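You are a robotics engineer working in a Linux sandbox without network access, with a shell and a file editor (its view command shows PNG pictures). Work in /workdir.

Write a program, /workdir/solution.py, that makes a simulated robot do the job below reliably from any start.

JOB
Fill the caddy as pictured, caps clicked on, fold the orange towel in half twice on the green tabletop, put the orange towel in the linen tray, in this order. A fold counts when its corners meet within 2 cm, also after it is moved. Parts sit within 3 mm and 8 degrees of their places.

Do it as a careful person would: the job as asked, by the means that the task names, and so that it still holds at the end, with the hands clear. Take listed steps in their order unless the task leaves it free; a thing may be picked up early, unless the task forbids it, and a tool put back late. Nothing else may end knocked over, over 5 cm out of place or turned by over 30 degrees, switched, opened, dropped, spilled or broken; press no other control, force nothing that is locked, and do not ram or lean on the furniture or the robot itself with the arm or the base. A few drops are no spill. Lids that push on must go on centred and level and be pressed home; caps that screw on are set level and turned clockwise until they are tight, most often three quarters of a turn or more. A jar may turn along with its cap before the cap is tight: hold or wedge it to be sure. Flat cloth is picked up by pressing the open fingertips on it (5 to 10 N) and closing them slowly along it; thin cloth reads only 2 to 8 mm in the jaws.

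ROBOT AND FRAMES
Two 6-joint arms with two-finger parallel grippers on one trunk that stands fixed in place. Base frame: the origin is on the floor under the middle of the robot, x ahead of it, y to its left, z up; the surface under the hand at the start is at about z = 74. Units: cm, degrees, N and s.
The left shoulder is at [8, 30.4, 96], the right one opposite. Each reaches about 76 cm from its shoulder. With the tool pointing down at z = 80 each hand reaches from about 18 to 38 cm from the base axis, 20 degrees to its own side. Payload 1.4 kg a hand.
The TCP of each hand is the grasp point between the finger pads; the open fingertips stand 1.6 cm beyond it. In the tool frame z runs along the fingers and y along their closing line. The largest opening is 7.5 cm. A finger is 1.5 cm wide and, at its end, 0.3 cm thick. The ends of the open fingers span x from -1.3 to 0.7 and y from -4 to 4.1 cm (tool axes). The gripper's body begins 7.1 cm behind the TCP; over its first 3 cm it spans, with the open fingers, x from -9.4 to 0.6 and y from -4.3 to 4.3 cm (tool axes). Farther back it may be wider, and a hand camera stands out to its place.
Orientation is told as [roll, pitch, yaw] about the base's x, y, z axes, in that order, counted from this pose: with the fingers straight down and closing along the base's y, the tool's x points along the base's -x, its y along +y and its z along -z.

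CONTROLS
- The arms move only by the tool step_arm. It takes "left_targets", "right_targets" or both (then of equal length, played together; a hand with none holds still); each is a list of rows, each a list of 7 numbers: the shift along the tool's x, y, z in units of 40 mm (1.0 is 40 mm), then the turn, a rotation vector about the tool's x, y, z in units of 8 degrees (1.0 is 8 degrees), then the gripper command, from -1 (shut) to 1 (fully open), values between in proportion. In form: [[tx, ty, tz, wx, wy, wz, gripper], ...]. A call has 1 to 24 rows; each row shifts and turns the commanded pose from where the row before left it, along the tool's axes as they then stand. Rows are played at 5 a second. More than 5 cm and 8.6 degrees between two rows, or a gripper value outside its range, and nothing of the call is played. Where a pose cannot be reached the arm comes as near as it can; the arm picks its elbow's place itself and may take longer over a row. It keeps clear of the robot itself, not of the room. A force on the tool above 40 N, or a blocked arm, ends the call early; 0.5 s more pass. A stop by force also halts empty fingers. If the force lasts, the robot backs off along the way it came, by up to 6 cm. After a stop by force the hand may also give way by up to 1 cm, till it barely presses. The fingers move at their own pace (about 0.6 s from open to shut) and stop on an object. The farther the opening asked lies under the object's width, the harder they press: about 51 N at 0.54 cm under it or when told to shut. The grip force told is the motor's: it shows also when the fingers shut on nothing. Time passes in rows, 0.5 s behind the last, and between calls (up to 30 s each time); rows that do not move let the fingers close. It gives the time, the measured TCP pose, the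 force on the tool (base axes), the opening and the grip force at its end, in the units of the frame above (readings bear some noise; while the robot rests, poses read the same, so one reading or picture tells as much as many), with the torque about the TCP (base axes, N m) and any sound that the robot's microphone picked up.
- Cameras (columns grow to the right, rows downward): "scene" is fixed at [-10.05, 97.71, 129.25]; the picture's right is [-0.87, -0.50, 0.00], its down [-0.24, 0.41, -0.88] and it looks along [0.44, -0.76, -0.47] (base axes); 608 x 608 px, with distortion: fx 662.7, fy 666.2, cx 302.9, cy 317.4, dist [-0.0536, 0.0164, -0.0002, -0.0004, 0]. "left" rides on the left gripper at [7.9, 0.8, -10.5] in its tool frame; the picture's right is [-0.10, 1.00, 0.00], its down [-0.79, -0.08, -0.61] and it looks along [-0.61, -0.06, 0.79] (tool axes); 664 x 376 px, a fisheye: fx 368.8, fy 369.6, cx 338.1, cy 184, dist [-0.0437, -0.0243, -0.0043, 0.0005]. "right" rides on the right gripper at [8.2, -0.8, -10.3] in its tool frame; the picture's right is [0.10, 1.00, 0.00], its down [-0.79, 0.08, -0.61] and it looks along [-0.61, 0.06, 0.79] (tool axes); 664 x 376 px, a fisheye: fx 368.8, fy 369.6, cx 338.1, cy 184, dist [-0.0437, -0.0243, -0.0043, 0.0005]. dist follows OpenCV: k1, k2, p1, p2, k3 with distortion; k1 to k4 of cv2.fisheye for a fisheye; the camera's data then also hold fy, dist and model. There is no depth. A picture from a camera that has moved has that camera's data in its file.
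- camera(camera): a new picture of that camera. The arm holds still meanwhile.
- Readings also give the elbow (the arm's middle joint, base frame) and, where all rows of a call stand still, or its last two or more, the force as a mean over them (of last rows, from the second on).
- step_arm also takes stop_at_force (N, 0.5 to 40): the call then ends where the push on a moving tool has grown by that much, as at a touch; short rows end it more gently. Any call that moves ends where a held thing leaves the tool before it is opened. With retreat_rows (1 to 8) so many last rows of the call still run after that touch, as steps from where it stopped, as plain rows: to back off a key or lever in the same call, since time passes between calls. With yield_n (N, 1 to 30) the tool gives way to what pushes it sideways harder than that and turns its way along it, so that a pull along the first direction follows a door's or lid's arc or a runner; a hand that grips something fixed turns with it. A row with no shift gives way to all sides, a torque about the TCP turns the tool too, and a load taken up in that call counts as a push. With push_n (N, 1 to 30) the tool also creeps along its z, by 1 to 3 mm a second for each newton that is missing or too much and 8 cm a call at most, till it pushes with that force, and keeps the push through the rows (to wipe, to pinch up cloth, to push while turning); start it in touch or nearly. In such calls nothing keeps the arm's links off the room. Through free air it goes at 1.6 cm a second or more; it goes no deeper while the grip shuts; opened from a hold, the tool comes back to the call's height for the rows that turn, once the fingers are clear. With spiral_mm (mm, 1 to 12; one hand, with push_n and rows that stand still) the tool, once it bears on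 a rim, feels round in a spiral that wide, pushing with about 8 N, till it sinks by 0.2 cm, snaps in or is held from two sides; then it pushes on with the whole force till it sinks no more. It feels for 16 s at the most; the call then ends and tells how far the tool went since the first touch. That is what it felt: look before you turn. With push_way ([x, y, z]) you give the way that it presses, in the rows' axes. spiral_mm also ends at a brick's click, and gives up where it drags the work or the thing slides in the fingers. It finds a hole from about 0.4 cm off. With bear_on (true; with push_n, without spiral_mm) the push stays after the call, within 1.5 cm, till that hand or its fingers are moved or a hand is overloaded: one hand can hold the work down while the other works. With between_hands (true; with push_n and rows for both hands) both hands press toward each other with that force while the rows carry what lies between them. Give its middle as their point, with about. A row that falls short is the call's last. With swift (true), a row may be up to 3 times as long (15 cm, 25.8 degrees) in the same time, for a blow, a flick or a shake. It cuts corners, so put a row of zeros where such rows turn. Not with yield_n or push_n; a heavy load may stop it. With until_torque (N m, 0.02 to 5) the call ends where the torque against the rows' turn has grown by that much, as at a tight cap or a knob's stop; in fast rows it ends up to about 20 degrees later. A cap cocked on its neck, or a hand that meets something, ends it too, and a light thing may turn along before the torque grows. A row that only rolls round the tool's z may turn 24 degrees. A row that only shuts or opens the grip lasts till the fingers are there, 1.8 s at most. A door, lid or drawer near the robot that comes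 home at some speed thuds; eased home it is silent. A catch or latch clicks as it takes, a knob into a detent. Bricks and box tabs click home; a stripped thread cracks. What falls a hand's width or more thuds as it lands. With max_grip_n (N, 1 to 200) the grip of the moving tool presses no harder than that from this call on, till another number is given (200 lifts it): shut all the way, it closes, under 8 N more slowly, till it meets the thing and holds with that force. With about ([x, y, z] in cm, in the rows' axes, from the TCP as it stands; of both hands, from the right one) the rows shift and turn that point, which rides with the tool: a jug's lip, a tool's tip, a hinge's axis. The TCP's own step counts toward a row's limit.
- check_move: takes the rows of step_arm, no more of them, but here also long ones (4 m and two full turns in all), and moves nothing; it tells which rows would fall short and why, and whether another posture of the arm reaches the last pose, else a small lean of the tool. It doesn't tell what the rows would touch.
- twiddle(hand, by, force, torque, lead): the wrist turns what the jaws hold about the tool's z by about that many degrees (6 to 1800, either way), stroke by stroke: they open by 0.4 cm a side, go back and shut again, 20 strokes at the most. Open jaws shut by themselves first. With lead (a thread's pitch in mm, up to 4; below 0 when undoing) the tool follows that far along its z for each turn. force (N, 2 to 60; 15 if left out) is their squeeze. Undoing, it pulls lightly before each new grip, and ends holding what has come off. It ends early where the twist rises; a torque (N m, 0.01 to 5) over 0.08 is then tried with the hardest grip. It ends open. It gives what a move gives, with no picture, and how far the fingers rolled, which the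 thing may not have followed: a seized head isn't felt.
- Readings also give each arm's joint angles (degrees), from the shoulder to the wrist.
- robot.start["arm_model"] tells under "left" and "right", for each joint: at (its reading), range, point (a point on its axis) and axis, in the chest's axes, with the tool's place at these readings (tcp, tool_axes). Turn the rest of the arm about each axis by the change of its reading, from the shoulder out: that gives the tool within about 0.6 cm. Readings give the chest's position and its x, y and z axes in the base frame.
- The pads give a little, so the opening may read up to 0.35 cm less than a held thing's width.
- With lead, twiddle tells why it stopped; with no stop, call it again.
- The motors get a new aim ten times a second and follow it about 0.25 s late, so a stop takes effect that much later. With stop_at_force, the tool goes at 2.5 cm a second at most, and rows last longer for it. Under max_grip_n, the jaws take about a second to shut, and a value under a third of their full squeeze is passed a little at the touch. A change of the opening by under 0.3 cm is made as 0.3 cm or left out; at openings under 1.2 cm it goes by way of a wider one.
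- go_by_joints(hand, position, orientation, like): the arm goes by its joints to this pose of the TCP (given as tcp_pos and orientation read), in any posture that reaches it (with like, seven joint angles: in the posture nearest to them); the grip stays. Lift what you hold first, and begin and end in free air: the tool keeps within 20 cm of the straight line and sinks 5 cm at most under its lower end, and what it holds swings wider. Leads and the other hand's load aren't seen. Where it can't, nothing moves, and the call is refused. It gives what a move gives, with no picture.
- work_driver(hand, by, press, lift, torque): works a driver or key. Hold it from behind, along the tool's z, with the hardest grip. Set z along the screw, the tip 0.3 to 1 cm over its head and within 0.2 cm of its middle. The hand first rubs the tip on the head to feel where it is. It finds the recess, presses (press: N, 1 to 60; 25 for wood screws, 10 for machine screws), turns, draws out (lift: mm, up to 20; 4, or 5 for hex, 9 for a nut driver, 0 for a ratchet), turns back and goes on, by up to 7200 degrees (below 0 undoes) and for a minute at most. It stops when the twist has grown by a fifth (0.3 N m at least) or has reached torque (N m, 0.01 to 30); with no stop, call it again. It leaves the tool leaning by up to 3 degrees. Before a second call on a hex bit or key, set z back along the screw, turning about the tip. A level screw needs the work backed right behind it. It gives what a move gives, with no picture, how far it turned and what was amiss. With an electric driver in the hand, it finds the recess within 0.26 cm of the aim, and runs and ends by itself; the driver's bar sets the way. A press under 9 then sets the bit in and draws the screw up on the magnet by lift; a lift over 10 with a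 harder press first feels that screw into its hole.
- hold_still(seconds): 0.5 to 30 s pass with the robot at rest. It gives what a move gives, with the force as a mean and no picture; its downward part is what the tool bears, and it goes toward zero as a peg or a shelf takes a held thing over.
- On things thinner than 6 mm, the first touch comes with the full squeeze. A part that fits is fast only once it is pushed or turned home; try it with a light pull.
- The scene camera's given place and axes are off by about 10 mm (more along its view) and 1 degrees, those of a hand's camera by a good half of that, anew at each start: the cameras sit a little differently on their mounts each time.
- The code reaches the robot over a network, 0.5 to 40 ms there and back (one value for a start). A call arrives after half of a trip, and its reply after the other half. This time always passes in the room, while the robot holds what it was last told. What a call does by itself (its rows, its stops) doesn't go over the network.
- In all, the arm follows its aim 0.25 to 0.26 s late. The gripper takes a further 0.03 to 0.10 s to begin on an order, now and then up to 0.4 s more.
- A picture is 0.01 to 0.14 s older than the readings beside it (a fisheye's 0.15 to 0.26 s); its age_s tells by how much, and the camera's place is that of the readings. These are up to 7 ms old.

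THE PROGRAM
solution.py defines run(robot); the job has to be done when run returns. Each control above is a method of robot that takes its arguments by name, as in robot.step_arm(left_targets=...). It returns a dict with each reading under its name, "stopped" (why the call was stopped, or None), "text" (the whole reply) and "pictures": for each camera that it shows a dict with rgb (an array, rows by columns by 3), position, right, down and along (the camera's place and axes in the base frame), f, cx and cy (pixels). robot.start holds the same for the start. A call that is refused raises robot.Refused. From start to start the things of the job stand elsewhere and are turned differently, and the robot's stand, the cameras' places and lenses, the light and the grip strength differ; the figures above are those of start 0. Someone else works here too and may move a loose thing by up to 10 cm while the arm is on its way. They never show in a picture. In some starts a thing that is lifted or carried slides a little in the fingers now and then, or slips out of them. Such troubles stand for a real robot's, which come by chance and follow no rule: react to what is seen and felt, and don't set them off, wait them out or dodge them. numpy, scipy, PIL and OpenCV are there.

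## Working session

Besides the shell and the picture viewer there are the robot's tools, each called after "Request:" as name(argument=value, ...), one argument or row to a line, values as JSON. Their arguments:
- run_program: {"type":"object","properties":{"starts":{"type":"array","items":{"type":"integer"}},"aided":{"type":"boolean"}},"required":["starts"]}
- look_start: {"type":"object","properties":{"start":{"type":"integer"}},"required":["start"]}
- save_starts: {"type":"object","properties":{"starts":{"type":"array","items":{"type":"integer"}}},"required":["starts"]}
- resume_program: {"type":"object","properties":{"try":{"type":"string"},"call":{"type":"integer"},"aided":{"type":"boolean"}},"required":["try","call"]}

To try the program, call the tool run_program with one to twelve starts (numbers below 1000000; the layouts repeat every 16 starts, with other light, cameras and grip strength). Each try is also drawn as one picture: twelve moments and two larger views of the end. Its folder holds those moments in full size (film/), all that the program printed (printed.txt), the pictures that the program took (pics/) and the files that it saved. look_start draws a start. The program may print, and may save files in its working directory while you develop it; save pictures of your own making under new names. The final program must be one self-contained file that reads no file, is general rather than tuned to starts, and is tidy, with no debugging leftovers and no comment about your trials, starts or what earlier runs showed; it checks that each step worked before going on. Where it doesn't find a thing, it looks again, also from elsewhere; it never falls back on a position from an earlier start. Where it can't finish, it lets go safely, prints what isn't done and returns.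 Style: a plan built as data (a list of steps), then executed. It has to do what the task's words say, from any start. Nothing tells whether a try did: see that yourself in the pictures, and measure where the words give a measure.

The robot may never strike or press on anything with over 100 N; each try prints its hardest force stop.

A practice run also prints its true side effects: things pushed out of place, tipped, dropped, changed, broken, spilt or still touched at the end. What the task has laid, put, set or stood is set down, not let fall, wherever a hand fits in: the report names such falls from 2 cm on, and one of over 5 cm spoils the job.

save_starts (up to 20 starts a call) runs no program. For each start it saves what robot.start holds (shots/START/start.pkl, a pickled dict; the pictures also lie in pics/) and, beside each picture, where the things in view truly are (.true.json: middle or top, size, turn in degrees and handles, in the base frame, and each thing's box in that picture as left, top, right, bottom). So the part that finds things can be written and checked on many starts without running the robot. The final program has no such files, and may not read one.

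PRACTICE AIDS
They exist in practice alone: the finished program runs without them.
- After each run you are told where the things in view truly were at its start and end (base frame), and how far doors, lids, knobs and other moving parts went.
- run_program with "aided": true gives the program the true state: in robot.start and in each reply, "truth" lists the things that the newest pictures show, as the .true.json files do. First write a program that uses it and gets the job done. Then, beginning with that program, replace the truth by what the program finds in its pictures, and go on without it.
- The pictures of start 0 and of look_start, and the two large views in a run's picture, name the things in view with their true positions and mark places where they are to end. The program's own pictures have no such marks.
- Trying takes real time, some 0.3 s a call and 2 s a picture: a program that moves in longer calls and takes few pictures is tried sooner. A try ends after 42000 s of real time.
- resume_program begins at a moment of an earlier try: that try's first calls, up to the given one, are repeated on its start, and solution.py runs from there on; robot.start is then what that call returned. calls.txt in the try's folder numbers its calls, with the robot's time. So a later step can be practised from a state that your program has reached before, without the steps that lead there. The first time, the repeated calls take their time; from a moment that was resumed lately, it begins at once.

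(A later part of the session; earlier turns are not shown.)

```bash
cd /workdir; sed -n 420,560p src/80_towel.py; cat src/75_hands.py
```

```text
        self.hands.steer({arm: [shifted(Hands.pinching(pinch, pinch.opening), 3.5 * UP)]}, opening=pinch.opening, rest=1)
        if not self.hands.pinch(arm, pinch):
            raise Trouble("the fingers missed the towel")
        return end

    def fold_across(self):
        """Lay the right end of the strip on its left end, crease on crease."""
        arm, strip = self.right, self.find_folded(LENGTH)
        goal, breadth, _ = self.inspect_end(strip @ pose((0, LENGTH / 2, 0), turn_z(90)), 2)
        end = self.take_middle_of(strip @ pose((0, -LENGTH / 2, 0), turn_z(-90)), 2)
        self.carry([{arm: self.astride(end, *stage)} for stage in ((-10, 9), (-20, 16), (-31, 16.5))], 1.2, rest=2)
        for within, stages in ((4.0, [(-11, 12)]), (1.5, [(-7, 7), (-END_FLAP, 3.2)])):
            moved = self.find_end(goal, within, 2, breadth)
            goal = moved.frame @ pose((0, -0.2, 0)) if moved else goal
            self.carry([{arm: self.astride(goal, *stage)} for stage in stages], 1.1, rest=2)
            tell("on the way")
        self.hands.let_go({arm: Pinch(apply(goal, (-END_FLAP, 0, 3.0)), goal[:3, 0], 6.5, self.yaw_at(goal), 0, 0)})
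        self.middle = apply(goal, (-LENGTH / 4, 0, 0))
        tell("across")
        pats = [self.astride(goal @ pose((0, aside, 0)), -2.2, height) for aside in (0, -5.5) for height in (6, 0.8, 0.8, 6)]
        self.rig.set_jaws([arm], 0.0, rest=2)
        self.hands.steer({arm: pats}, 1.0)
        shot("patted")
        self.inspect_end(goal, 3.4)
        self.inspect_corner(self.left, on_table(*apply(goal, (0, -BREADTH / 4, 0))[:2], self.yaw_at(goal)))

    def inspect_corner(self, arm, guess):
        """Look at the four corners from outside, and see that they meet. The guess has x towards the open side."""
        self.hands.stand_by(self.hands.other(arm))
        for beyond, pitch in ((4, 10), (8, 0), (0, 22)):
            place = vantage(self.scene, arm, apply(guess, (beyond, 0, 1.5)), 85.0, pitch, bearing(guess[:3, 0]) - 90)
            self.rig.travel(arm, place, 86.0, WIDEST)
            self.look(arm)
            note("stack", arm.name, beyond, guess[:2, 3], round(bearing(guess[:3, 0]), 1), tool_angles(place[:3, :3]))

    # ---- into the tray

    def find_tray(self):
        arm, tray = self.right, self.scene.tray
        for turn in (0, 40, -40):
            middle = tray.pose()[:3, 3] if tray.found else vec(46, -45, TABLE_Z)
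            self.rig.travel(arm, vantage(self.scene, arm, middle, 94.0, -10, facing(arm, middle) + turn), 93.0, WIDEST)
            if self.scene.find(self.scene.look(arm), tray, 14.0):
                return on_table(*tray.spot[:2], wrap(tray.spot[2] + 45, 180) - 45)
        raise Trouble("the tray is not to be found")

    def wall_grips(self, places):
        """The hand's poses on a long wall of the tray, for as many of the tray's places in a row as one grip will reach."""
        ways = ((hand_at(apply(T, (0, side * TRAY_WALL, 2.0)), bearing(T[:3, 0]), 0, pitch) for T in places)
                for side in (1, -1) for pitch in range(0, -41, -5))
        return max((list(itertools.takewhile(lambda T: self.right.reaches(T, shifted(T, 4 * UP)), way)) for way in ways), key=len)

    def slide_tray(self, goal):
        """Take the tray by a long wall and slide it to a place. Returns where it then is."""
        arm = self.right
        for _ in range(5):
            tray = self.find_tray()
            note("tray", tray[:2, 3], bearing(tray[:3, 0]), goal[:2, 3], bearing(goal[:3, 0]), TRUTH.get("linen tray", {}).get("centre"))
            gap = difference(goal, tray)
            if norm(gap[:3]) < 1.5 and abs(gap[5]) < 0.07:
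                return tray
            places = [blend(tray, goal, share) for share in np.linspace(0, 1, 1 + steps_between(tray, goal, 1.2))]
            way = self.wall_grips(places)
            if len(way) < 2:
                break
            self.rig.travel(arm, way[0], 86.0, 3.5)
            self.rig.set_jaws([arm], 0.0, rest=4, max_grip_n=20)
            note("tray wall", arm.width, len(way), len(places))
            self.rig.play({arm: arm.along([shifted(T, 0.2 * UP) for T in way])}, rest=2)
            reached = places[len(way) - 1]
            self.scene.forget(self.scene.tray, (*reached[:2, 3], bearing(reached[:3, 0])), 0.5, 3.0)
            self.rig.set_jaws([arm], 2.0, rest=3)
            self.rig.rise(arm, 86.0)
        raise Trouble("the tray does not move")

    def make_room(self):
        """Slide the tray away to the right if it is near the towel's way."""
        tray = self.find_tray()
        self.tray_was = tray if self.tray_was is None else self.tray_was
        if TRAY[0].gap(apply(inverse(tray), self.needed())).min() < 5:
            room, wall = self.scene.room(self.scene.tray), apply(self.tray_was, lattice((-12, 12), (-TRAY_WALL,) * 2, (0, 0), 3))
            shift = next((far for far in (9, 7, 5) if np.median(room(wall - (0, far, 0))) > 0), 3)
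            self.slide_tray(shifted(self.tray_was, (0, -shift, 0)))
            self.view(self.right, apply(self.tray_was, (0, TRAY_WALL, 0)), 0, 96.0)
            self.find_benches()

    def put_back(self):
        if self.tray_was is not None:
            self.slide_tray(self.tray_was)

    def put_in_tray(self):
        """Turn the tray's end to the towel and draw the towel in over the rim, so that it never hangs and its layers stay put."""
        arm = self.right
        spine = self.find_folded(LENGTH / 2) @ pose((0, -LENGTH / 4, 0), turn_z(-90))
        tray = self.slide_tray(spine @ pose((22, 0, 0)))
        self.take_middle_of(spine, 3.4)
        tell("spine")
        self.carry([{arm: self.astride(tray, *stage)} for stage in INTO_TRAY], 1.0, rest=1)
        self.hands.let_go({arm: Pinch(apply(tray, (INTO_TRAY[-1][0], 0, 2.4)), tray[:3, 0], 5.5, self.yaw_at(tray), 0, 2)})
        shot("in tray")
        self.middle = tray[:3, 3]
        self.scene.tray.colours |= 1 << ORANGE

    def take_out(self, tray):
        """Lift the towel out of the tray by its top layer, and put it back on the table."""
        arm = self.right
        pinch = Pinch(apply(tray, (-8, 0, 2.6)), tray[:3, 0], WIDEST, self.yaw_at(tray), 0, 0)
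        self.rig.travel(arm, shifted(Hands.pinching(pinch, WIDEST), 3 * UP), 86.0, WIDEST)
        if not self.hands.pinch(arm, pinch):
            raise Trouble("the fingers missed the towel")
        tips = [apply(tray, (-8, 0, 30)), *apply(self.folding, OUT_OF_TRAY)]
        self.middle = level(tips[-2])
        self.hands.steer({arm: [hand_at(tip, facing(arm, tip)) for tip in tips]}, 2.0, rest=2)
        self.release(arm)
        shot("taken out")

    def check_in_tray(self):
        """See that the towel lies inside the tray and is still folded. If not, take it out to fold it anew."""
        tray = self.scene.tray.pose()
        tray = on_table(*tray[:2, 3], wrap(bearing(tray[:3, 0]) + 45, 180) - 45)
        lying = apply(inverse(tray), Footprint([self.view(self.right, self.middle, 0, 96.0)]).points)
        note("lying", lying.min(axis=0), lying.max(axis=0))
        try:
            if (np.abs(lying[:, :2]) < (17.5, 12.5)).all(axis=1).mean() < 0.95:
                raise Undone("the towel hangs over the tray's rim")
            self.inspect_corner(self.right, on_table(*apply(tray, (-12.8, 8.3, 0))[:2], self.yaw_at(tray)))
            if not TDBG.setdefault("forced", 0):  #D
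                TDBG["forced"] = 1  #D
                raise Undone("forced")  #D
        except Undone:
            self.take_out(tray)
            raise
# ---------------------------------------------------------------- hands on cloth

TIP = vec(-0.12, 0.0, 1.65)
PRESS = 6.0

# A pinch: where the finger on the cloth stands, the way to the other finger, how far off that one starts,
# the hand's yaw and pitch, and the number of layers to take.
Pinch = namedtuple("Pinch", "point out opening yaw pitch layers")


def level(point, z=TABLE_Z):
    return vec(point[0], point[1], z)


def hand_at(tip, yaw, roll=0.0, pitch=0.0):
    """The hand with its fingertips at a point, rolled about a level line along its yaw."""
    R = tool_axes(roll, 0, yaw) @ TOOL_DOWN @ tool_axes(0, pitch, 0)
    return pose(vec(*tip) - R @ TIP, R)


def within_twist(arm, point, yaw):
    """The nearest yaw that the wrist can turn to at a point."""
    straight = bearing(point - arm.kin.points[0])
    return straight + float(np.clip(wrap(yaw - straight), -110, 110))


def tip_of(arm):
    return apply(arm.pose(), TIP)


def leant_out(arm, T, margin=3.0, hinged=False):
    """A pose leant about the fingertips, away from the shoulder, as far as the arm needs to reach it.

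    A hinged hand only rolls, so that cloth still hangs straight from it.
    """
    tip = T @ pose(TIP)
    axis = cross(unit((tip[:3, 3] - arm.kin.points[0]) * (1, 1, 0)), UP)
    if hinged:
        axis = unit(T[:3, 0] * (1, 1, 0) * (T[:3, 0] @ axis))
    for lean in (*range(0, 80, 2), *range(-2, -30, -2)):
        leant = nudged(tip, np.r_[0, 0, 0, math.radians(lean) * axis]) @ pose(-TIP)
        if arm.reaches(leant, margin=margin):
            return leant
    raise Trouble(f"the {arm.name} hand cannot reach {tip[:3, 3].round(1)}")


class Hands:
    """Moves the two hands past each other, and pinches up cloth."""

    def __init__(self, rig, scene):
        self.rig, self.scene = rig, scene

    def other(self, arm):
        return self.rig.left if arm is self.rig.right else self.rig.right

    def steer(self, goals, step=2.5, hinged=False, **options):
        """Take the fingertips on straight lines through lists of poses."""
        poses = {arm: [arm.pose()] for arm in goals}
        for ends in zip(*goals.values()):
            ends = {arm: leant_out(arm, T, 2.0, hinged) for arm, T in zip(goals, ends)}
            count = max(steps_between(poses[arm][-1], T, step) for arm, T in ends.items())
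            for arm, T in ends.items():
                A, B = poses[arm][-1] @ pose(TIP), T @ pose(TIP)
                poses[arm] += [leant_out(arm, blend(A, B, (i + 1) / count) @ pose(-TIP), 0.5, hinged) for i in range(count)]
        paths = {arm: arm.along(poses[arm][1:]) for arm in goals}
        arm = next(iter(goals))
        theirs = paths.get(self.other(arm), itertools.repeat(None))
        gap = min(apart(arm, T, self.other(arm), q) for T, q in zip(poses[arm][1:], theirs))
        if gap < 2:  #D
            note("APART", gap)
        if gap < 0:
            raise Trouble("the hands would meet")
        for arm in goals:
            gaps = [clearance(self.scene, T, arm.opening, (self.scene.tray,)) for T in poses[arm]]
            if min(gaps) < 1:  #D
                note("NEAR", arm.name, min(gaps), poses[arm][np.argmin(gaps)][:3, 3])
            if min(gaps) < min(gaps[0], 0) - 0.5:
                raise Trouble(f"something is in the {arm.name} hand's way")
        self.rig.play(paths, **options)

    def stand_by(self, arm):
        park(self.rig, arm)

    @staticmethod
    def pinching(pinch, width):
        """The hand in a pinch, at a width of its jaws. It is rolled so that the outer finger is on the table."""
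        side = np.sign(heading(pinch.yaw + 90) @ pinch.out)
        slope = 0.44 * pinch.layers / max(width, 4.4)
        middle = pinch.point + (pinch.out * math.sqrt(1 - slope ** 2) + UP * slope) * width / 2
        return hand_at(middle, pinch.yaw, -side * math.degrees(math.asin(slope)), pinch.pitch)

    def plan(self, arm, point, out, opening, yaws=None, pitch=-15, layers=1):
        """The most comfortable pinch that the hand has room for, or None."""
        if yaws is None:
            yaws = sorted((wrap(bearing(out) + turn) for turn in (90, -90)), key=lambda yaw: abs(yaw - facing(arm, point)))
        for yaw, lean in itertools.product(yaws, (0, -5, -10, 5, -15, 10, -20, 15, -25, 20, -30, 25, 30, 35, 40)):
            pinch = Pinch(level(point), out, opening, yaw, pitch + lean, layers)
            wide, shut = self.pinching(pinch, opening), self.pinching(pinch, 0.0)
            poses = wide, shut, self.pinching(pinch, 4.4), shifted(wide, 4 * UP)
            if (arm.reaches(*poses) and clearance(self.scene, wide, opening) > 0.7
                    and min(apart(arm, T, self.other(arm)) for T in poses) > 1.0):
                return pinch
        return None

    def hover(self, arm, pinch, height):
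        """Come in from the hand's own side, to a height above a pinch."""
        T = shifted(self.pinching(pinch, pinch.opening), height * UP)
        aside = unit((tip_of(arm) - T[:3, 3]) * (1, 1, 0)) * min(5.0, norm((tip_of(arm) - T[:3, 3])[:2]))
        self.steer({arm: [*filter(arm.reaches, [shifted(T, aside + 3 * UP)]), T]}, 3.0, opening=pinch.opening, rest=2)

    def pinch(self, arm, pinch):
        """Pin the cloth with one finger and sweep its edge up with the other. Returns whether the hand holds it."""
        rig = self.rig
        rig.move(arm, self.pinching(pinch, pinch.opening), 0.7)
        rig.play({arm: [arm.goal] * 2}, push=-PRESS * UP, rest=1, max_grip_n=200)
        for _ in range(4):
            widths = np.linspace(arm.opening, 0, 2 + int(arm.opening / 0.45))[1:]
            try:
                rig.play({arm: arm.along([self.pinching(pinch, width) for width in widths])}, 0.0, -PRESS * UP, rest=2)
                break
            except Stopped:
                note("STOP", arm.name, arm.force, arm.width, tip_of(arm))
                arm.adrift, arm.opening = False, arm.width
        rig.play({arm: [arm.goal] + arm.line(shifted(self.pinching(pinch, 0.0), 2 * UP), 0.7, arm.goal)}, rest=1)
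        note("pinched", arm.name, pinch.point[:2], round(pinch.yaw), pinch.pitch, arm.width)
        return self.holds(arm)

    def let_go(self, pinches):
        """Open as the pinches were shut, so that the inner fingers stay put and the edges fall flat. Then rise."""
        opening = min(pinch.opening for pinch in pinches.values())
        widths = np.linspace(0, opening, 11)[1:]
        self.rig.play({arm: arm.along([leant_out(arm, self.pinching(pinch, width), 0.5) for width in widths])
                       for arm, pinch in pinches.items()}, opening, rest=4)
        self.steer({arm: [shifted(arm.pose(), 3 * UP)] for arm in pinches}, 1.0, rest=2)

    @staticmethod
    def holds(arm):
        return arm.opening < 0.1 and 0.12 < arm.width < 3.5
```

```bash
cd /workdir; cat src/70_cloth.py; cat src/78_bench.py; cat dev/ov.py; cat dev/tl.sh; cat dev/f3.py; cat dev/m2.py; cat dev/mm.py
```

```text
# ---------------------------------------------------------------- the towel in pictures

CLOTH = 0.5
PACE = 0.15

# A corner of the towel's outline: its point, the ways of its two edges (the cloth lies anticlockwise from
# the first), how far it is from being a sharp meeting of straight edges, and how far from it other cloth lies on top.
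Corner = namedtuple("Corner", "point edges flaw clear")


def inward(corner):
    return unit(corner.edges[0] + corner.edges[1])


def line_through(points):
    """The middle, direction and scatter of points that lie along a line."""
    middle = points.mean(axis=0)
    _, spread, axes = np.linalg.svd(points - middle, full_matrices=False)
    return middle, axes[0] * np.sign(axes[0] @ (points[-1] - points[0])), spread[1] / math.sqrt(len(points))


def meeting(a, along_a, b, along_b):
    return a + along_a * cross(b - a, along_b)[2] / (cross(along_a, along_b)[2] or 1e-9)


class Silhouette:
    """The towel's outline in a picture, laid on the table: evenly spaced points, anticlockwise from above."""

    def __init__(self, view, thick=CLOTH):
        self.view = view
        core = cv2.morphologyEx((view.labels == ORANGE).astype(np.uint8), cv2.MORPH_OPEN, np.ones((5, 5), np.uint8))
        rim = (cv2.dilate(core, np.ones((11, 11), np.uint8)) > 0) & (view.ruddy > 0.27) & (view.labels != UNSEEN)
        self.mask, self.loops = np.zeros(core.shape, np.uint8), []
        for contour in cv2.findContours(rim.astype(np.uint8), cv2.RETR_EXTERNAL, cv2.CHAIN_APPROX_NONE)[0]:
            if cv2.contourArea(contour) > 250:
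                self.trace(contour, thick)

    def trace(self, contour, thick):
        view, pixels = self.view, contour[:, 0].astype(float)
        smooth = ndimage.gaussian_filter1d(pixels, 2.0, axis=0, mode="wrap")
        normals = unit(np.roll(smooth, -1, axis=0) - np.roll(smooth, 1, axis=0))[:, ::-1] * (-1, 1)
        pixels = ndimage.gaussian_filter1d(pixels, 0.8, axis=0, mode="wrap") + 0.3 * normals
        foot = view.on_level(pixels, TABLE_Z)
        if np.median(foot[:, 0]) > 85 or np.median(np.abs(foot[:, 1])) > 75:
            return
        cv2.fillPoly(self.mask, [contour], 1)
        beyond = np.array([view.labels_at(pixels + reach * normals) for reach in (3, 6, 9)])
        free = (beyond != UNSEEN).all(axis=0) & view.showing(1 << TABLE | 1 << DARK, beyond).any(axis=0)
        ground = view.on_level(smooth, TABLE_Z)
        out = cross(np.roll(ground, -1, axis=0) - np.roll(ground, 1, axis=0), UP[None])
        turned_away = np.einsum("ij,ij->i", out, foot - view.eye) > 0
        points = view.on_level(pixels, TABLE_Z + thick * ndimage.uniform_filter1d(turned_away * 1.0, 3, mode="wrap"))
        points[:, 2] = TABLE_Z
        run = np.r_[0, np.cumsum(np.minimum(np.linalg.norm(np.diff(points, axis=0), axis=1), 3.0))]
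        even = np.arange(0, run[-1], PACE)
        self.loops.append((np.column_stack([np.interp(even, run, axis) for axis in points.T]), np.interp(even, run, free) > 0.99))

    def border(self):
        """The points at which the towel meets the bare table."""
        return np.vstack([np.zeros((0, 3))] + [points[free] for points, free in self.loops])

    def covers(self, points):
        """For points on the table: 1 where the towel shows, 0 where something else does, nan where nothing does."""
        pixels = self.view.project(points)
        shown = self.view.sample(self.mask, pixels.reshape(1, -1, 2)).reshape(pixels.shape[:-1])
        return np.where(self.view.labels_at(pixels) == UNSEEN, np.nan, shown)

    def seams(self):
        """The points at which an edge of the cloth lies on other cloth. It shows as a thin dark line."""
        light = np.log(cv2.GaussianBlur(self.view.rgb[..., :2].sum(axis=2), (0, 0), 1.0) + 8)
        dark = cv2.morphologyEx(light, cv2.MORPH_BLACKHAT, cv2.getStructuringElement(cv2.MORPH_ELLIPSE, (11, 11))) > 0.07
        inner = cv2.erode(self.mask * (self.view.labels == ORANGE), np.ones((9, 9), np.uint8))
        lines, _ = ndimage.label(dark * inner)
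        rows, columns = np.nonzero((lines > 0) & (np.bincount(lines.ravel())[lines] > 40))
        points, border = self.view.on_level(np.c_[columns, rows][::4], TABLE_Z + CLOTH), self.border()
        return points[cdist(points, border).min(axis=1, initial=99) > 1.2]

    def corners(self, reach=3.0):
        """Where two straight edges meet at about a right angle."""
        found, far, seams = [], round(reach / PACE), self.seams()
        for points, free in self.loops:
            if len(points) < 4 * far:
                continue
            ahead, behind = (unit(np.roll(points, -k, axis=0) - points) for k in (far // 2, -far // 2))
            bend = np.degrees(np.arctan2(cross(ahead, behind)[:, 2], np.einsum("ij,ij->i", ahead, behind))) % 360
            for i in np.flatnonzero((bend == ndimage.minimum_filter1d(bend, far, mode="wrap")) & (bend < 135)):
                sides = [np.arange(i + 3 * way, i + far * way, way) % len(points) for way in (1, -1)]
                sides = [side[:np.argmin(np.r_[free[side], False])] for side in sides]
                if min(map(len, sides)) > 0.45 * far and free[i]:
                    (a, first, rough_a), (b, second, rough_b) = (line_through(points[side]) for side in sides)
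                    point, angle = meeting(a, first, b, second), (bearing(second) - bearing(first)) % 360
                    blunt = np.linalg.norm(points[np.arange(i - 4, i + 5) % len(points)] - point, axis=1).min()
                    flaw = blunt + 4 * (rough_a + rough_b) + abs(angle - 90) / 60
                    found.append(Corner(point, np.array([first, second]), flaw, cdist([point], seams).min(initial=99)))
        return found

    def corner_near(self, point, within, flaw, fits=lambda corner: True):
        """The plainest corner near a point, or None."""
        corners = self.corners()
        note("corners", self.view.arm.name, point[:2], [(c.point[:2].round(1).tolist(), round(float(c.flaw), 2), round(bearing(inward(c))), round(c.clear)) for c in corners if c.flaw < 1.5 and norm(c.point - level(point)) < within + 4])
        corners = [c for c in corners if c.flaw < flaw and norm(c.point - level(point)) < within and fits(c)]
        return min(corners, key=lambda c: c.flaw + 0.3 * norm(c.point - level(point)) / within, default=None)


class Footprint:
    """The part of the table that the towel covers, as far as several pictures agree on it."""

    GRID = lattice((10, 85), (-70, 35), (TABLE_Z + 0.3,) * 2, 0.5).reshape(211, 151, 3)

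    def __init__(self, silhouettes):
        votes = np.array([silhouette.covers(self.GRID) for silhouette in silhouettes])
        parts, count = ndimage.label(ndimage.binary_opening((votes == 1).any(axis=0) & ~(votes == 0).any(axis=0)))
        self.mask = parts == 1 + np.argmax(np.bincount(parts.ravel(), minlength=2)[1:])
        self.points = self.GRID[self.mask] * (1, 1, 0) + TABLE_Z * UP
        self.area = 0.25 * len(self.points)
        if self.area < 60:
            raise Trouble("the towel does not show")
        self.middle = self.points.mean(axis=0)

    def ends(self):
        """The two points that lie farthest apart."""
        hull = self.points[ConvexHull(self.points[:, :2]).vertices]
        return hull[list(np.unravel_index(cdist(hull, hull).argmax(), (len(hull),) * 2))]

    def rectangle(self):
        """The smallest rectangle around it: its middle, the way and the lengths of its sides, and how well it is filled."""
        corners = np.pad(cv2.boxPoints(cv2.minAreaRect(self.points[:, :2].astype(np.float32))), ((0, 0), (0, 1))).astype(float)
        long, short = sorted((corners[1] - corners[0], corners[2] - corners[1]), key=norm, reverse=True)
        size = norm(long) + 0.3, norm(short) + 0.3
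        return level(corners.mean(axis=0)), unit(long), size, self.area / (size[0] * size[1])

    def ends_towards(self, way):
        """Points of the outline, a few centimetres apart, from the one that lies farthest some way."""
        rim, ends = self.GRID[self.mask & ~ndimage.binary_erosion(self.mask)], []
        for point in rim[np.argsort(-rim @ way)]:
            if (point - self.middle) @ way > 0 and all(norm(point - end) > 2.5 for end in ends):
                ends.append(level(point))
        return ends

    def outward(self, point):
        """The way out of the towel at a point of its outline."""
        return unit(level(point) - self.points[np.linalg.norm(self.points - level(point), axis=1) < 7].mean(axis=0))
# ---------------------------------------------------------------- room for the towel

# A patch: the corners of what the cloth covers, and the places that the left hand and the right hand come to.
Patch = namedtuple("Patch", "corners left right")
SPREADING = Patch([(-5, 25), (-5, -25), (17, -22), (19, 22)], [(-11, 24), (15, 22)], [(-11, -24), (15, -22)])
FOLDING = Patch([(0, 25), (0, -25), (17, -25), (17, 25)], [(-3, 23), (17, 23)], [(-3, -23), (17, -23), (9, 18)])


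def covered(patch):
    """Points all over a patch."""
    a, b, c, d = np.pad(patch.corners, ((0, 0), (0, 1)))
    return np.linspace(np.linspace(a, b, 17), np.linspace(d, c, 17), 7).reshape(-1, 3)


def find_bench(rig, room, patch):
    """The place on the table at which a patch has most room, within easy reach of the hands."""
    places, found = lattice((20, 58), (-32, 16), (TABLE_Z, TABLE_Z), 1.0)[:, None], []
    for yaw in range(-30, 41, 5):
        R = turn_z(yaw)
        gaps = room(places + covered(patch) @ R.T)
        cost = np.exp(-gaps / 2).max(axis=1) + np.exp(-gaps / 2).mean(axis=1) + abs(yaw) / 150
        for arm, stances in zip(rig.arms, (patch.left, patch.right)):
            points = places + np.pad(stances, ((0, 0), (0, 1))) @ R.T
            x, y, _ = np.moveaxis(points - arm.kin.points[0], -1, 0)
            out, twist = np.hypot(x, y), arm.side * (np.degrees(np.arctan2(y, x)) - yaw)
            cost += (np.maximum(out - 44, 0) ** 2 / 400 + np.maximum(19 - out, 0) ** 2 / 30
                     + np.maximum(23 - points[..., 0], 0) ** 2 / 20 + np.maximum(twist - 18, 0) ** 2 / 500).sum(axis=1)
        found.append((cost.min(), on_table(*places[cost.argmin(), 0, :2], yaw)))
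    return min(found, key=lambda entry: entry[0])[1]


def find_lane(arm, room):
    """The two ends of the longest clear way along which a hand can draw the towel over the table towards its own side."""
    found, steps = [], np.arange(0, 55, 2.0)
    for ahead, way in itertools.product(range(22, 37, 2), range(30, 101, 4)):
        points = vec(ahead, arm.side * (ahead - 44) / 2, TABLE_Z) + np.outer(steps, heading(arm.side * way))
        out = np.linalg.norm((points - arm.kin.points[0])[:, :2], axis=1)
        for count in range(18, len(steps)):
            lack = np.interp(steps[:count + 1] / steps[count], (0, 0.25, 0.55, 1), (4, 9, 9, 4)) - room(points[:count + 1])
            awkward = max(0, out[count] - 52, 22 - out[:count + 1].min())
            found.append((steps[count] - 4 * max(0, lack.max()) - 0.1 * lack.max() - 3 * awkward, points[[0, count]]))
    return max(found, key=lambda entry: entry[0])[1]


def out_of_the_way(scene, thing, needed):
    """Places for a small thing that keep clear of some points, the nearest first."""
    spots = lattice((29, 50), (14, 62), (TABLE_Z, TABLE_Z), 3.0)
    spots = spots[(cdist(spots, needed).min(axis=1) > 10) & (scene.room(thing)(spots) > 6)]
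    spots = spots[np.argsort(np.linalg.norm(spots - thing.pose()[:3, 3], axis=1))]
    return [on_table(*spot[:2], thing.spot[2]) for spot in spots[:8]]
"""offline views from a run's snapshots"""
import glob,pickle,sys,os,re,functools
sys.path.insert(0,'/workdir/dev')
from mont import mont
for f in sorted(glob.glob('/workdir/src/*.py')): exec(open(f).read())
def note(*a): pass
np.set_printoptions(suppress=True,linewidth=200,precision=2)
exec(open('/workdir/dev/res.py').read().replace("pickle.load(open('/workdir/runs/%s/snaps.pkl'%run,'rb'))","snaps(run)"))
@functools.cache
def snaps(run): return pickle.load(open('/workdir/runs/%s/snaps.pkl'%run,'rb'))
def oldview(run,i):
    run=glob.glob('/workdir/runs/%s*'%run)[0].split('/')[-1];s=snaps(run)[i]
    class Rb:
        start={}
        def camera(camera): return {'pictures':{camera:dict(s['pic'],rgb=cv2.imread('/workdir/runs/%s/r%03d.png'%(run,i))[...,::-1])}}
    rig,sc,snap=resumed(Rb,[(run,i)]);return sc.look(getattr(rig,s['arm']))
def world(run,i):
    s=snaps(run)[i]
    class Rb:
        start={}
        def camera(camera): return {'pictures':{camera:dict(s['pic'],rgb=cv2.imread('/workdir/runs/%s/r%03d.png'%(run,i))[...,::-1])}}
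    return resumed(Rb,[(run,i)])
def stepsnap(run,name):
    return [int(re.search(r'\[(\d+)',l).group(1)) for l in open('/workdir/runs/%s/log.txt'%run) if 'STEP '+name in l]
FULL=[r for r in ['072_start45','073_start50','073_start55','081_start64','081_start70','086_start65','086_start67','087_start68','087_start74','088_start72','088_start75','089_start73','089_start76','089_start78','089_start79','091_start85','091_start87','091_start88','091_start108'] if os.path.getsize('/workdir/runs/%s/snaps.pkl'%r)]
#!/bin/bash
# tl.sh RUNNO [width] [from]: the towel part of the logs
for f in /workdir/runs/$1*/log.txt; do echo "== $f"; sed 's/array//g;s/np.float64//g;s/  */ /g' $f | awk "/${3:-STEP find the towel|resumed}/{p=1} p" | cut -c1-${2:-200}; done
"""corner offsets (along/lateral/up from the bottom corner) per stage; order: 2nd, 3rd, top"""
import glob,re,sys,numpy as np
from scipy.spatial.distance import pdist
exec(open('dev/f1.py').read().split('for f in')[0])
ORD={'start50':(0,3,2,1),'start64':(3,0,1,2),'start70':(3,0,1,2),'start65':(0,3,2,1),'start67':(3,0,1,2)}
for f in sorted(sum((glob.glob('runs/%s*/log.txt'%a) for a in sys.argv[1:]),[])):
    L=open(f).read().splitlines();order=ORD.get(f.split('/')[1][4:]);al=np.array([0,1.,0]);print(f)
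    for l in L:
        m=re.search(r'rectangle \[.*?\] \[(.*?)\]',l)
        if m: al=np.array(m.group(1).split(),float);al*=np.sign(al[1])
        m=re.search(r'\] tray \[.*?\] (-?[\d.]+)',l)
        if m: ta=np.radians(float(m.group(1)))
        p=parse(l)
        if not p: continue
        C,HL,HR=p
        if re.search(r'\] there ',l):
            (t0,b0),(t1,b1)=[sorted(np.argsort(np.linalg.norm(C-H[:3],axis=1))[:2],key=lambda k:-C[k,2]) for H in (HL,HR)];order=(b0,t0,t1,b1)
        if pdist(C[:,:2]).max()<6 and order:
            a=-np.array([np.cos(ta),np.sin(ta),0]) if 'tray' in l else al;o=np.cross(a,[0,0,1]);D=C[list(order[1:])]-C[order[0]]
            g=lambda v:' '.join('%4.1f'%x for x in v)
            print('  %-14s along %s  lat %s  up %s  xy %.1f 3d %.1f'%(re.search(r'\] (?:s\d+ )?([a-z ]*)',l).group(1),g(D@a),g(D@o),g(D[:,2]),pdist(C[:,:2]).max(),pdist(C).max()))
"""crops: RUN:n (logging run) or RUN@n (clean run)"""
import glob,re,sys,cv2,numpy as np
sys.path.insert(0,'dev');from mont import mont;from pm import pics
ims=[];x0,x1,y0,y1=map(int,sys.argv[3].split(','))
for a in sys.argv[4:]:
    run,ns=re.split('[:@]',a)
    for n in map(int,ns.split(',')):
        f=pics(run)[n] if '@' in a else glob.glob('runs/%s*/'%run)[0]+'r%03d.png'%n
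        im=cv2.imread(f)[::-1,::-1][y0:y1,x0:x1].copy();cv2.putText(im,'%s %d'%(run,n),(3,12),0,0.4,(0,255,255),1);ims.append(im)
mont(ims,'v/m.png',int(sys.argv[1]),float(sys.argv[2]))
"""mm.py RUNNO COLS SCALE r4 s2 ... : montage of hand (upright) and cropped scene pictures"""
import sys,glob;sys.path.insert(0,'/workdir/dev')
from mont import mont
import cv2
R=glob.glob('/workdir/runs/%s*/'%sys.argv[1])[0];ims=[]
for k in sys.argv[4:]:
    im=cv2.imread(R+'%s%03d.%s'%(k[0].lower(),int(k[1:]),'jpg' if k[0]=='o' else 'png'))
    if im is None: continue
    im=im[::-1,::-1].copy() if k[0]=='r' else im if k[0]=='o' else cv2.resize(im[0:344] if k[0]=='S' else im[130:400,70:547],(664,376))
    cv2.putText(im,k,(3,16),0,0.6,(0,255,255),1);ims.append(im)
mont(ims,'/workdir/v/m.png',int(sys.argv[2]),float(sys.argv[3]))
```

```bash
cd /workdir; dev/tl.sh 092_start80 230 | sed -n 1,400p | grep -v "\] corners " | awk 'length>0' | cut -c1-230 | sed -n 60,200p
```

```text
 [149 c552] NEAR left -0.12747765648538376 [51.19 16.41 79.72]
 [151 c562] pinched left [32.85 17.65] -89 0 0.28
 [151 c562] span 50.61322891509647 47.82013811786492
 [151 c562] s17 hang 27.1 20.9 76.7 | 24.8 -28.4 77.1 | 26.0 -28.2 102.9 | 25.3 20.2 103.2 sides 49.4 25.8 48.4 26.6 open 0.11 L 23.7 19.2 102.9 0.28 R 24.3 -27.6 103.2 0.44
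 [151 c562] s18 laid 33.8 21.2 74.3 | 34.0 -27.9 75.1 | 53.1 -24.5 78.7 | 53.0 17.8 78.9 sides 49.1 19.7 42.3 20.0 open 0.78 L 51.4 16.3 78.4 0.28 R 51.2 -23.7 78.4 0.4
 [153 c580] pinched right [ 35.69 -26.36] 92 0 0.28
 [153 c580] NEAR left 0.026981289196577052 [50.98 16.57 79.69]
 [155 c590] pinched left [35.65 18.52] -95 0 0.4
 [155 c590] span 50.13165201855965 47.78750140200324
 [155 c590] s19 hang 25.6 20.3 103.6 | 25.7 -26.1 105.0 | 25.2 -28.9 76.8 | 26.1 20.1 75.9 sides 46.4 28.3 49.0 27.7 open 0.11 L 24.0 19.1 103.0 0.32 R 24.2 -27.7 103.1 0.28
 [155 c590] s20 laid 52.7 17.6 79.1 | 53.1 -22.4 80.7 | 33.2 -28.3 74.3 | 32.4 20.7 74.3 sides 40.0 21.7 49.0 21.1 open 0.8 L 51.0 16.0 78.4 0.32 R 51.2 -23.8 78.3 0.28
 [157 c608] pinched right [ 34.86 -26.85] 93 0 0.36
 [157 c608] NEAR left 0.17098801835886945 [50.79 16.31 79.67]
 [159 c618] pinched left [33.79 17.22] -87 0 0.4
 [159 c618] span 46.977560251233385 45.70451600480607
 [159 c618] s21 hang 23.9 21.2 77.2 | 24.7 -27.6 77.3 | 26.1 -26.8 103.6 | 25.5 19.3 104.5 sides 48.8 26.3 46.1 27.4 open 0.13 L 24.1 18.2 103.2 0.4 R 24.4 -26.5 103.3 0.36
 [159 c618] s22 laid 33.3 21.1 74.3 | 33.7 -27.9 75.0 | 53.2 -24.2 79.1 | 52.8 17.3 79.6 sides 49.0 20.3 41.5 20.6 open 0.79 L 51.2 15.9 78.3 0.4 R 51.2 -23.8 78.3 0.32
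 [161 c635] pinched right [ 35.19 -26.19] 94 0 0.4
 [161 c635] NEAR left -0.006015067907293315 [50.89 16.11 79.5 ]
 [163 c645] pinched left [34.95 18.19] -94 0 0.32
 [163 c645] span 49.846854273879295 48.508675377484295
 [163 c645] s23 hang 46.9 20.3 104.7 | 47.6 -28.5 106.4 | 49.8 -30.9 77.2 | 46.9 17.9 75.2 sides 48.8 29.4 48.9 29.6 open 0.08 L 45.4 19.1 104.0 0.32 R 46.3 -29.1 104.0 0.4
 [163 c645] s24 back 36.2 20.0 81.6 | 36.1 -28.8 83.2 | 46.8 -31.2 74.3 | 48.1 17.6 75.0 sides 48.8 14.1 48.8 13.8 open 0.63 L 34.3 18.8 80.9 0.32 R 34.1 -29.2 80.9 0.4
 [165 c659] overhangs left [(16, 3.23), (17, 0.3)]
 [165 c659] overhangs right [(16, 2.54), (16, 0.27)]
 [167 c662] overhangs left [(16, 1.27), (16, 0.25)]
 [167 c662] overhangs right [(16, 1.64), (16, 0.29)]
 [167 c662] there 45.7 19.5 76.6 | 43.9 -29.2 78.3 | 47.0 -31.2 74.3 | 48.3 17.5 75.1 sides 48.8 5.4 48.7 3.6 open 0.51 L 43.9 18.2 75.9 0.32 R 41.8 -29.6 75.9 0.4
 [167 c662] s25 folded 47.4 18.7 75.0 | 46.7 -30.6 74.9 | 46.9 -31.2 74.3 | 48.2 17.4 75.1 sides 49.3 0.9 48.6 1.5 open 0.51 L 46.7 19.2 79.0 6.0 R 44.7 -30.9 79.0 6.0
 [168 c668] overhangs left [(16, 0.29), (16, 0.37)]
 [169 c669] overhangs right [(16, -0.29), (16, 0.31)]
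 [169 c669] STEP fold the towel again
 [170 c673] rectangle [39.39 -6.5 74. ] [0.04 1. 0. ] (52.837745362269814, 16.18204899630698) 0.774832971931435
 [171 c675] rectangle [39.3 -6.49 74. ] [0.04 1. 0. ] (52.83774520346197, 16.015528564345477) 0.9119921193074445
 [172 c677] end [40.33 18.24] [(61, ([0.85, 0.97, 1.04])), (34, ([14.27, 14.36, 14.52])), (34, ([-0.19, -0.05, 0.07]))]
 [172 c677] breadth 14.41 step 0.0
 [173 c679] end [ 38.27 -31.22] [(65, ([0.41, 0.45, 0.48])), (35, ([14.07, 14.14, 14.2 ])), (34, ([-0.22, -0.09, -0.02]))]
 [173 c679] breadth 14.23 step 0.0
 [173 c679] ## fold the towel again: the towel's edges do not meet
 [173 c679] judge:2418 < inspect_end:2472 < take_middle_of:2478 < fold_across:2493 < attempt:2648
 [173 c679] STEP spread the towel
 [178 c695] pinched left [35.42 16.18] -91 0 0.48
 [178 c695] s26 one hand MAX 5.6 30.5 -6.1 123.3 | 30.2 -6.4 89.1 | 25.9 -9.3 87.4 | 26.1 -9.0 122.6 sides 34.2 5.5 35.2 5.3 open 0.09 L 28.3 -8.0 131.8 0.44 R 28.4 -42.1 97.4 7.48
 [178 c695] trailed 29.1 47.3 74.3 | 31.3 11.0 74.3 | 27.6 8.0 74.3 | 29.0 45.4 74.3 sides 36.4 4.8 37.4 1.9 open 0.36 L 27.5 45.8 82.8 0.44 R 28.4 -42.1 97.4 7.48
 [181 c710] pinched right [29.56 6.92] 9 -5 0.44
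 [181 c710] span 47.21513432282319 45.61030196410811
 [181 c710] s27 hang 27.2 21.0 92.5 | 23.4 -28.4 91.9 | 17.2 -27.6 93.4 | 24.8 19.5 90.1 sides 49.5 6.4 47.8 3.7 open 0.22 L 24.0 18.2 103.3 0.44 R 24.1 -26.2 103.0 0.44
 [181 c710] s28 laid 53.2 20.7 74.3 | 49.5 -28.7 74.4 | 43.9 -29.0 74.3 | 51.2 19.3 75.0 sides 49.5 5.6 48.9 2.5 open 0.44 L 51.2 15.6 78.1 0.44 R 51.1 -23.6 77.9 0.44
 [181 c710] NEAR left -0.01681090088127064 [50.9 15.83 79.49]
 [183 c729] s29 one hand 25.3 10.9 85.4 | 29.4 6.6 122.5 | 19.4 9.0 118.2 | 21.3 19.6 85.2 sides 37.6 11.1 34.7 9.6 open 0.11 L 30.1 44.0 97.6 7.48 R 22.6 10.4 131.9 0.44
 [183 c729] trailed 35.4 -5.0 74.3 | 54.0 -35.6 74.3 | 49.0 -36.0 78.1 | 30.3 4.1 74.3 sides 35.8 6.3 44.4 10.4 open 0.5 L 30.1 44.0 97.6 7.48 R 56.5 -30.3 82.6 0.44
 [186 c742] pinched left [31.16 0.98] 45 -5 0.36
 [186 c742] span 50.94810572744456 49.585167333887156
 [186 c742] s30 hang 27.9 13.5 76.9 | 20.5 -30.9 92.8 | 17.4 -23.1 93.7 | 25.3 20.8 103.3 sides 47.7 8.4 45.6 27.5 open 0.26 L 24.0 20.1 103.0 0.36 R 24.0 -28.1 103.0 0.44
 [186 c742] NEAR left -0.9795183567341497 [50.88 16. 79.65]
 [186 c742] ## spread the towel: something is in the left hand's way
 [186 c742] steer:1950 < carry:2223 < lay_out:2279 < seek_long_edge:2355 < spread:2333 < attempt:2648
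 [186 c742] STEP spread the towel
 [191 c771] pinched left [44.69 12.98] -8 -5 0.36
 [191 c771] s31 one hand MAX 11.3 24.4 -7.3 124.4 | 35.6 -8.8 81.9 | 30.7 -2.2 81.5 | 35.4 -9.8 123.7 sides 44.0 8.2 43.1 11.3 open 0.09 L 28.4 -8.1 132.2 0.32 R 28.4 -42.1 97.6 7.44
 [191 c771] trailed 31.5 47.6 74.3 | 35.0 0.2 74.3 | 30.8 4.0 74.3 | 30.4 38.0 77.2 sides 47.5 5.7 34.1 10.1 open 0.35 L 28.0 45.9 82.9 0.32 R 28.4 -42.1 97.6 7.44
 [194 c786] pinched right [32.1 3.49] 11 -5 0.36
 [194 c786] span 53.61177241478147 51.70799654859239
 [194 c786] s32 hang 29.3 16.0 87.9 | 26.0 -28.5 100.2 | 21.5 -20.6 76.5 | 23.7 12.1 94.3 sides 46.3 25.4 37.3 9.4 open 0.23 L 24.6 20.8 100.2 0.32 R 24.1 -29.0 100.2 0.36
 [194 c786] NEAR left -0.9794112843463836 [50.88 16. 79.65]
 [194 c786] ## spread the towel: something is in the left hand's way
 [194 c786] steer:1950 < carry:2223 < lay_out:2279 < seek_long_edge:2355 < spread:2333 < attempt:2648
 [194 c786] STEP spread the towel
 [199 c815] pinched left [42.79 16.01] -91 0 0.72
 [199 c815] s33 one hand MAX 6.5 29.1 -6.8 131.3 | 28.4 -6.8 90.5 | 30.1 -4.3 83.7 | 34.9 -6.8 119.5 sides 40.8 7.4 36.2 13.1 open 0.08 L 28.2 -8.0 132.2 0.68 R 28.1 -42.2 97.6 7.52
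 [199 c815] trailed 28.4 47.5 83.1 | 28.4 14.5 74.3 | 31.1 4.8 74.3 | 34.4 42.9 74.9 sides 34.2 10.1 38.2 11.2 open 0.38 L 27.8 46.1 82.7 0.68 R 28.1 -42.2 97.6 7.52
 [202 c830] pinched right [29.85 6.83] -10 -5 0.32
 [202 c830] span 50.06023733830927 47.84582341586808
 [202 c830] s34 hang 24.1 20.1 103.7 | 24.0 -24.4 93.8 | 31.7 -30.4 92.4 | 28.8 17.3 82.9 sides 45.6 9.9 48.7 21.5 open 0.23 L 23.8 19.3 103.1 0.64 R 24.2 -27.1 103.1 0.32
 [202 c830] NEAR left -0.9788960588671842 [50.88 16. 79.65]
 [202 c830] ## spread the towel: something is in the left hand's way
 [202 c830] steer:1950 < carry:2223 < lay_out:2279 < seek_long_edge:2355 < spread:2333 < attempt:2648
 [202 c830] STEP spread the towel
 [207 c859] pinched left [42.02 16.56] -90 0 0.48
 [207 c859] s35 one hand 30.4 -16.7 115.6 | 37.7 -7.2 83.3 | 34.4 -16.5 91.3 | 29.3 -8.9 129.8 sides 34.5 12.7 39.6 16.2 open 0.11 L 28.4 -7.9 132.3 0.48 R 28.2 -42.0 97.7 7.48
 [207 c859] trailed 24.5 40.8 74.3 | 37.0 0.8 74.4 | 26.9 9.2 75.4 | 27.5 47.9 80.8 sides 41.9 13.2 39.1 10.1 open 0.34 L 27.9 46.0 82.9 0.48 R 28.2 -42.0 97.7 7.48
 [210 c874] pinched right [33.41 4.21] -7 -5 0.48
 [210 c874] span 55.41553141763061 53.34759912806201
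 [210 c874] s36 hang 25.7 12.5 81.2 | 28.7 -29.5 100.3 | 19.8 -19.1 81.1 | 25.6 24.1 98.1 sides 46.2 23.6 46.8 20.5 open 0.19 L 24.5 21.3 100.1 0.48 R 24.1 -30.0 99.9 0.48
 [210 c874] s37 laid 42.0 12.9 74.3 | 55.3 -24.0 78.7 | 37.4 -18.2 74.3 | 52.6 19.3 76.5 sides 39.5 19.3 40.5 12.6 open 0.44 L 51.5 16.0 78.3 0.48 R 51.0 -24.0 77.9 0.48
 [214 c898] pinched right [ 49.76 -26.65] 15 -5 0.44
 [214 c898] NEAR left -0.19961600636822255 [51.47 16.08 79.96]
 [216 c908] pinched left [44.19 12.07] -66 0 0.44
 [216 c908] span 49.29967286415159 47.04413425536809
 [216 c908] s38 hang 25.5 20.4 103.2 | 25.8 -26.6 102.4 | 23.0 -11.7 86.9 | 34.1 15.8 82.1 sides 47.0 21.7 30.0 23.2 open 0.21 L 24.0 18.8 103.3 0.4 R 24.0 -27.0 102.8 0.44
 [216 c908] s39 laid 52.7 18.2 78.1 | 52.5 -24.3 78.0 | 47.4 -12.6 74.3 | 50.2 20.1 74.9 sides 42.5 13.3 32.8 4.5 open 0.35 L 51.1 16.0 78.1 0.4 R 51.1 -24.3 77.9 0.44
 [216 c908] NEAR left 0.029569331132555023 [50.66 16.27 79.25]
 [218 c928] s40 one hand 30.6 7.1 86.3 | 24.0 11.6 131.2 | 29.7 10.5 110.4 | 22.5 19.1 77.2 sides 45.6 21.6 35.0 17.1 open 0.13 L 30.4 44.0 97.4 7.52 R 22.4 10.6 131.9 0.44
 [218 c928] trailed 39.1 -6.2 74.3 | 57.4 -30.7 82.9 | 42.5 -31.7 74.3 | 30.1 13.1 74.3 sides 31.8 17.2 46.5 21.3 open 0.5 L 30.4 44.0 97.4 7.52 R 56.6 -30.4 82.9 0.44
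 [221 c941] pinched left [30.84 9.78] 37 -5 0.36
 [221 c941] span 58.10066538140435 56.613400846506934
 [221 c941] s41 hang 29.3 10.6 78.8 | 25.8 -31.5 99.8 | 21.4 -18.6 83.4 | 25.2 23.9 100.7 sides 47.2 21.3 46.0 25.9 open 0.28 L 24.3 23.2 100.1 0.36 R 24.1 -32.0 100.1 0.44
 [221 c941] NEAR left -0.9794997232121432 [50.88 16. 79.65]
 [221 c941] ## spread the towel: something is in the left hand's way
 [221 c941] steer:1950 < carry:2223 < lay_out:2279 < seek_long_edge:2355 < spread:2333 < attempt:2648
 [221 c941] STEP spread the towel
 [226 c970] pinched left [37.47 13.95] -96 0 0.44
 [226 c970] s42 one hand MAX 8.7 27.5 -9.6 126.3 | 35.5 -10.7 90.1 | 28.7 -12.2 87.0 | 26.8 -11.3 118.5 sides 37.1 7.6 31.6 8.0 open 0.08 L 28.7 -8.1 131.6 0.44 R 28.0 -42.1 97.7 7.52
 [226 c970] trailed 26.3 44.5 76.2 | 38.3 12.6 74.3 | 30.5 4.4 74.3 | 29.9 44.3 75.2 sides 34.1 11.3 39.9 3.7 open 0.38 L 27.9 46.0 82.9 0.44 R 28.0 -42.1 97.7 7.52
 [229 c985] pinched right [26.82 6.82] -11 5 0.44
 [229 c985] span 49.88963620034409 48.37576601400076
 [229 c985] s43 hang 26.1 18.4 96.7 | 30.3 -21.8 83.7 | 28.0 -27.1 103.5 | 27.5 15.9 87.6 sides 42.5 20.6 45.8 9.5 open 0.21 L 24.5 19.0 103.3 0.44 R 23.9 -27.5 103.2 0.44
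 [229 c985] s44 laid 53.2 18.3 74.9 | 54.2 -23.3 74.3 | 55.0 -24.3 78.6 | 51.5 16.5 74.3 sides 41.6 4.5 41.2 2.5 open 0.29 L 51.3 15.9 78.1 0.44 R 51.1 -24.3 78.0 0.44
 [229 c985] NEAR left -0.11707824524890782 [51.09 16.11 79.58]
 [231 c1005] s45 one hand 18.3 15.2 79.3 | 34.2 11.8 114.8 | 24.9 11.9 133.1 | 27.2 8.6 85.3 sides 39.0 20.5 48.0 12.6 open 0.09 L 30.1 44.2 97.5 7.48 R 22.4 11.0 131.6 0.44
 [231 c1005] trailed 23.1 6.1 75.8 | 56.5 -23.0 74.3 | 58.9 -28.9 83.4 | 35.4 -4.5 74.3 sides 44.3 11.1 35.1 16.3 open 0.36 L 30.1 44.2 97.5 7.48 R 56.3 -30.3 83.0 0.44
 [234 c1018] ASTRAY ["left hand out of reach, approached as far as the arm can: row 1 (row 1: the arm would meet the robot's body; short by 0.5 cm and 1.0 degrees)"] [([-0.32, 2.67, 1.27, 0.64, 1.58, 0.48])]
 [234 c1018] ## spread the towel: the arm did not follow
 [234 c1018] send:414 < play:431 < pinch:1987 < take_tip:2202 < <genexpr>:2210 < take_end:2210 < take_tail:2301 < seek_long_edge:2348 < spread:2333 < attempt:2648
 [234 c1018] STEP spread the towel
 [239 c1041] ASTRAY ["left hand out of reach, approached as far as the arm can: row 1 (row 1: the arm would meet the robot's body; short by 1.3 cm and 2.0 degrees)"] [([ 1.15, 2.48, 2.35, 0.49, 1.23, -1.15])]
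 [239 c1041] ## spread the towel: the arm did not follow
 [239 c1041] send:414 < play:431 < pinch:1987 < take_tip:2202 < <genexpr>:2210 < take_end:2210 < take_first:2329 < spread:2332 < attempt:2648
 [239 c1041] STEP spread the towel
 [243 c1059] NEAR left -0.5 [17.02 8.7 84.42]
 [243 c1059] ASTRAY ["left hand out of reach, approached as far as the arm can: row 13 (row 13: the arm would meet the robot's body; short by 0.4 cm and 6.0 degrees)"] [([ -3.16, 15.4 , -5.16, -11.01, -0.97, 10.04])]
 [243 c1059] ## spread the towel: the arm did not follow
 [243 c1059] send:414 < play:431 < steer:1951 < hover:1981 < take_tip:2196 < <genexpr>:2210 < take_end:2210 < take_first:2329 < spread:2332 < attempt:2648
 [243 c1059] STEP spread the towel
 [247 c1076] NEAR left -0.5 [16.97 8.63 84.97]
 [247 c1076] ASTRAY ["left hand out of reach, approached as far as the arm can: row 13 (row 13: the arm would meet the robot's body; short by 0.4 cm and 6.0 degrees)"] [([ -3.77, 15.15, -4.89, -11.52, -1.61, 9.12])]
 [247 c1076] ## spread the towel: the arm did not follow
 [247 c1076] send:414 < play:431 < steer:1951 < hover:1981 < take_tip:2196 < <genexpr>:2210 < take_end:2210 < take_first:2329 < spread:2332 < attempt:2648
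 [247 c1076] STEP put the tray back
 [248 c1083] tray [ 35.48 -45.79] -9.35161218312706 [ 35.04 -36.71] -8.666103396765834 [37.1, -45.1, 76.2]
 [248 c1083] tray wall 0.28 9 9
 [249 c1090] tray [ 35.17 -36.75] -8.93774743280622 [ 35.04 -36.71] -8.666103396765834 [36.8, -36.2, 76.2]
 [249 c1090] STEP put the coin holder back
 [252 c1098] took 2.96 [0.59 1.98 0.75] [ 0.27 4.88 -10.88] [ 0. 5. -0.8] [ 0.04 -0.11 0.16]
 [255 c1110] STEP take the hands away
 [255 c1110] ## left: ['spread the towel', 'fold the towel once', 'fold the towel again', 'put the towel in the tray', 'see that it lies folded']
```

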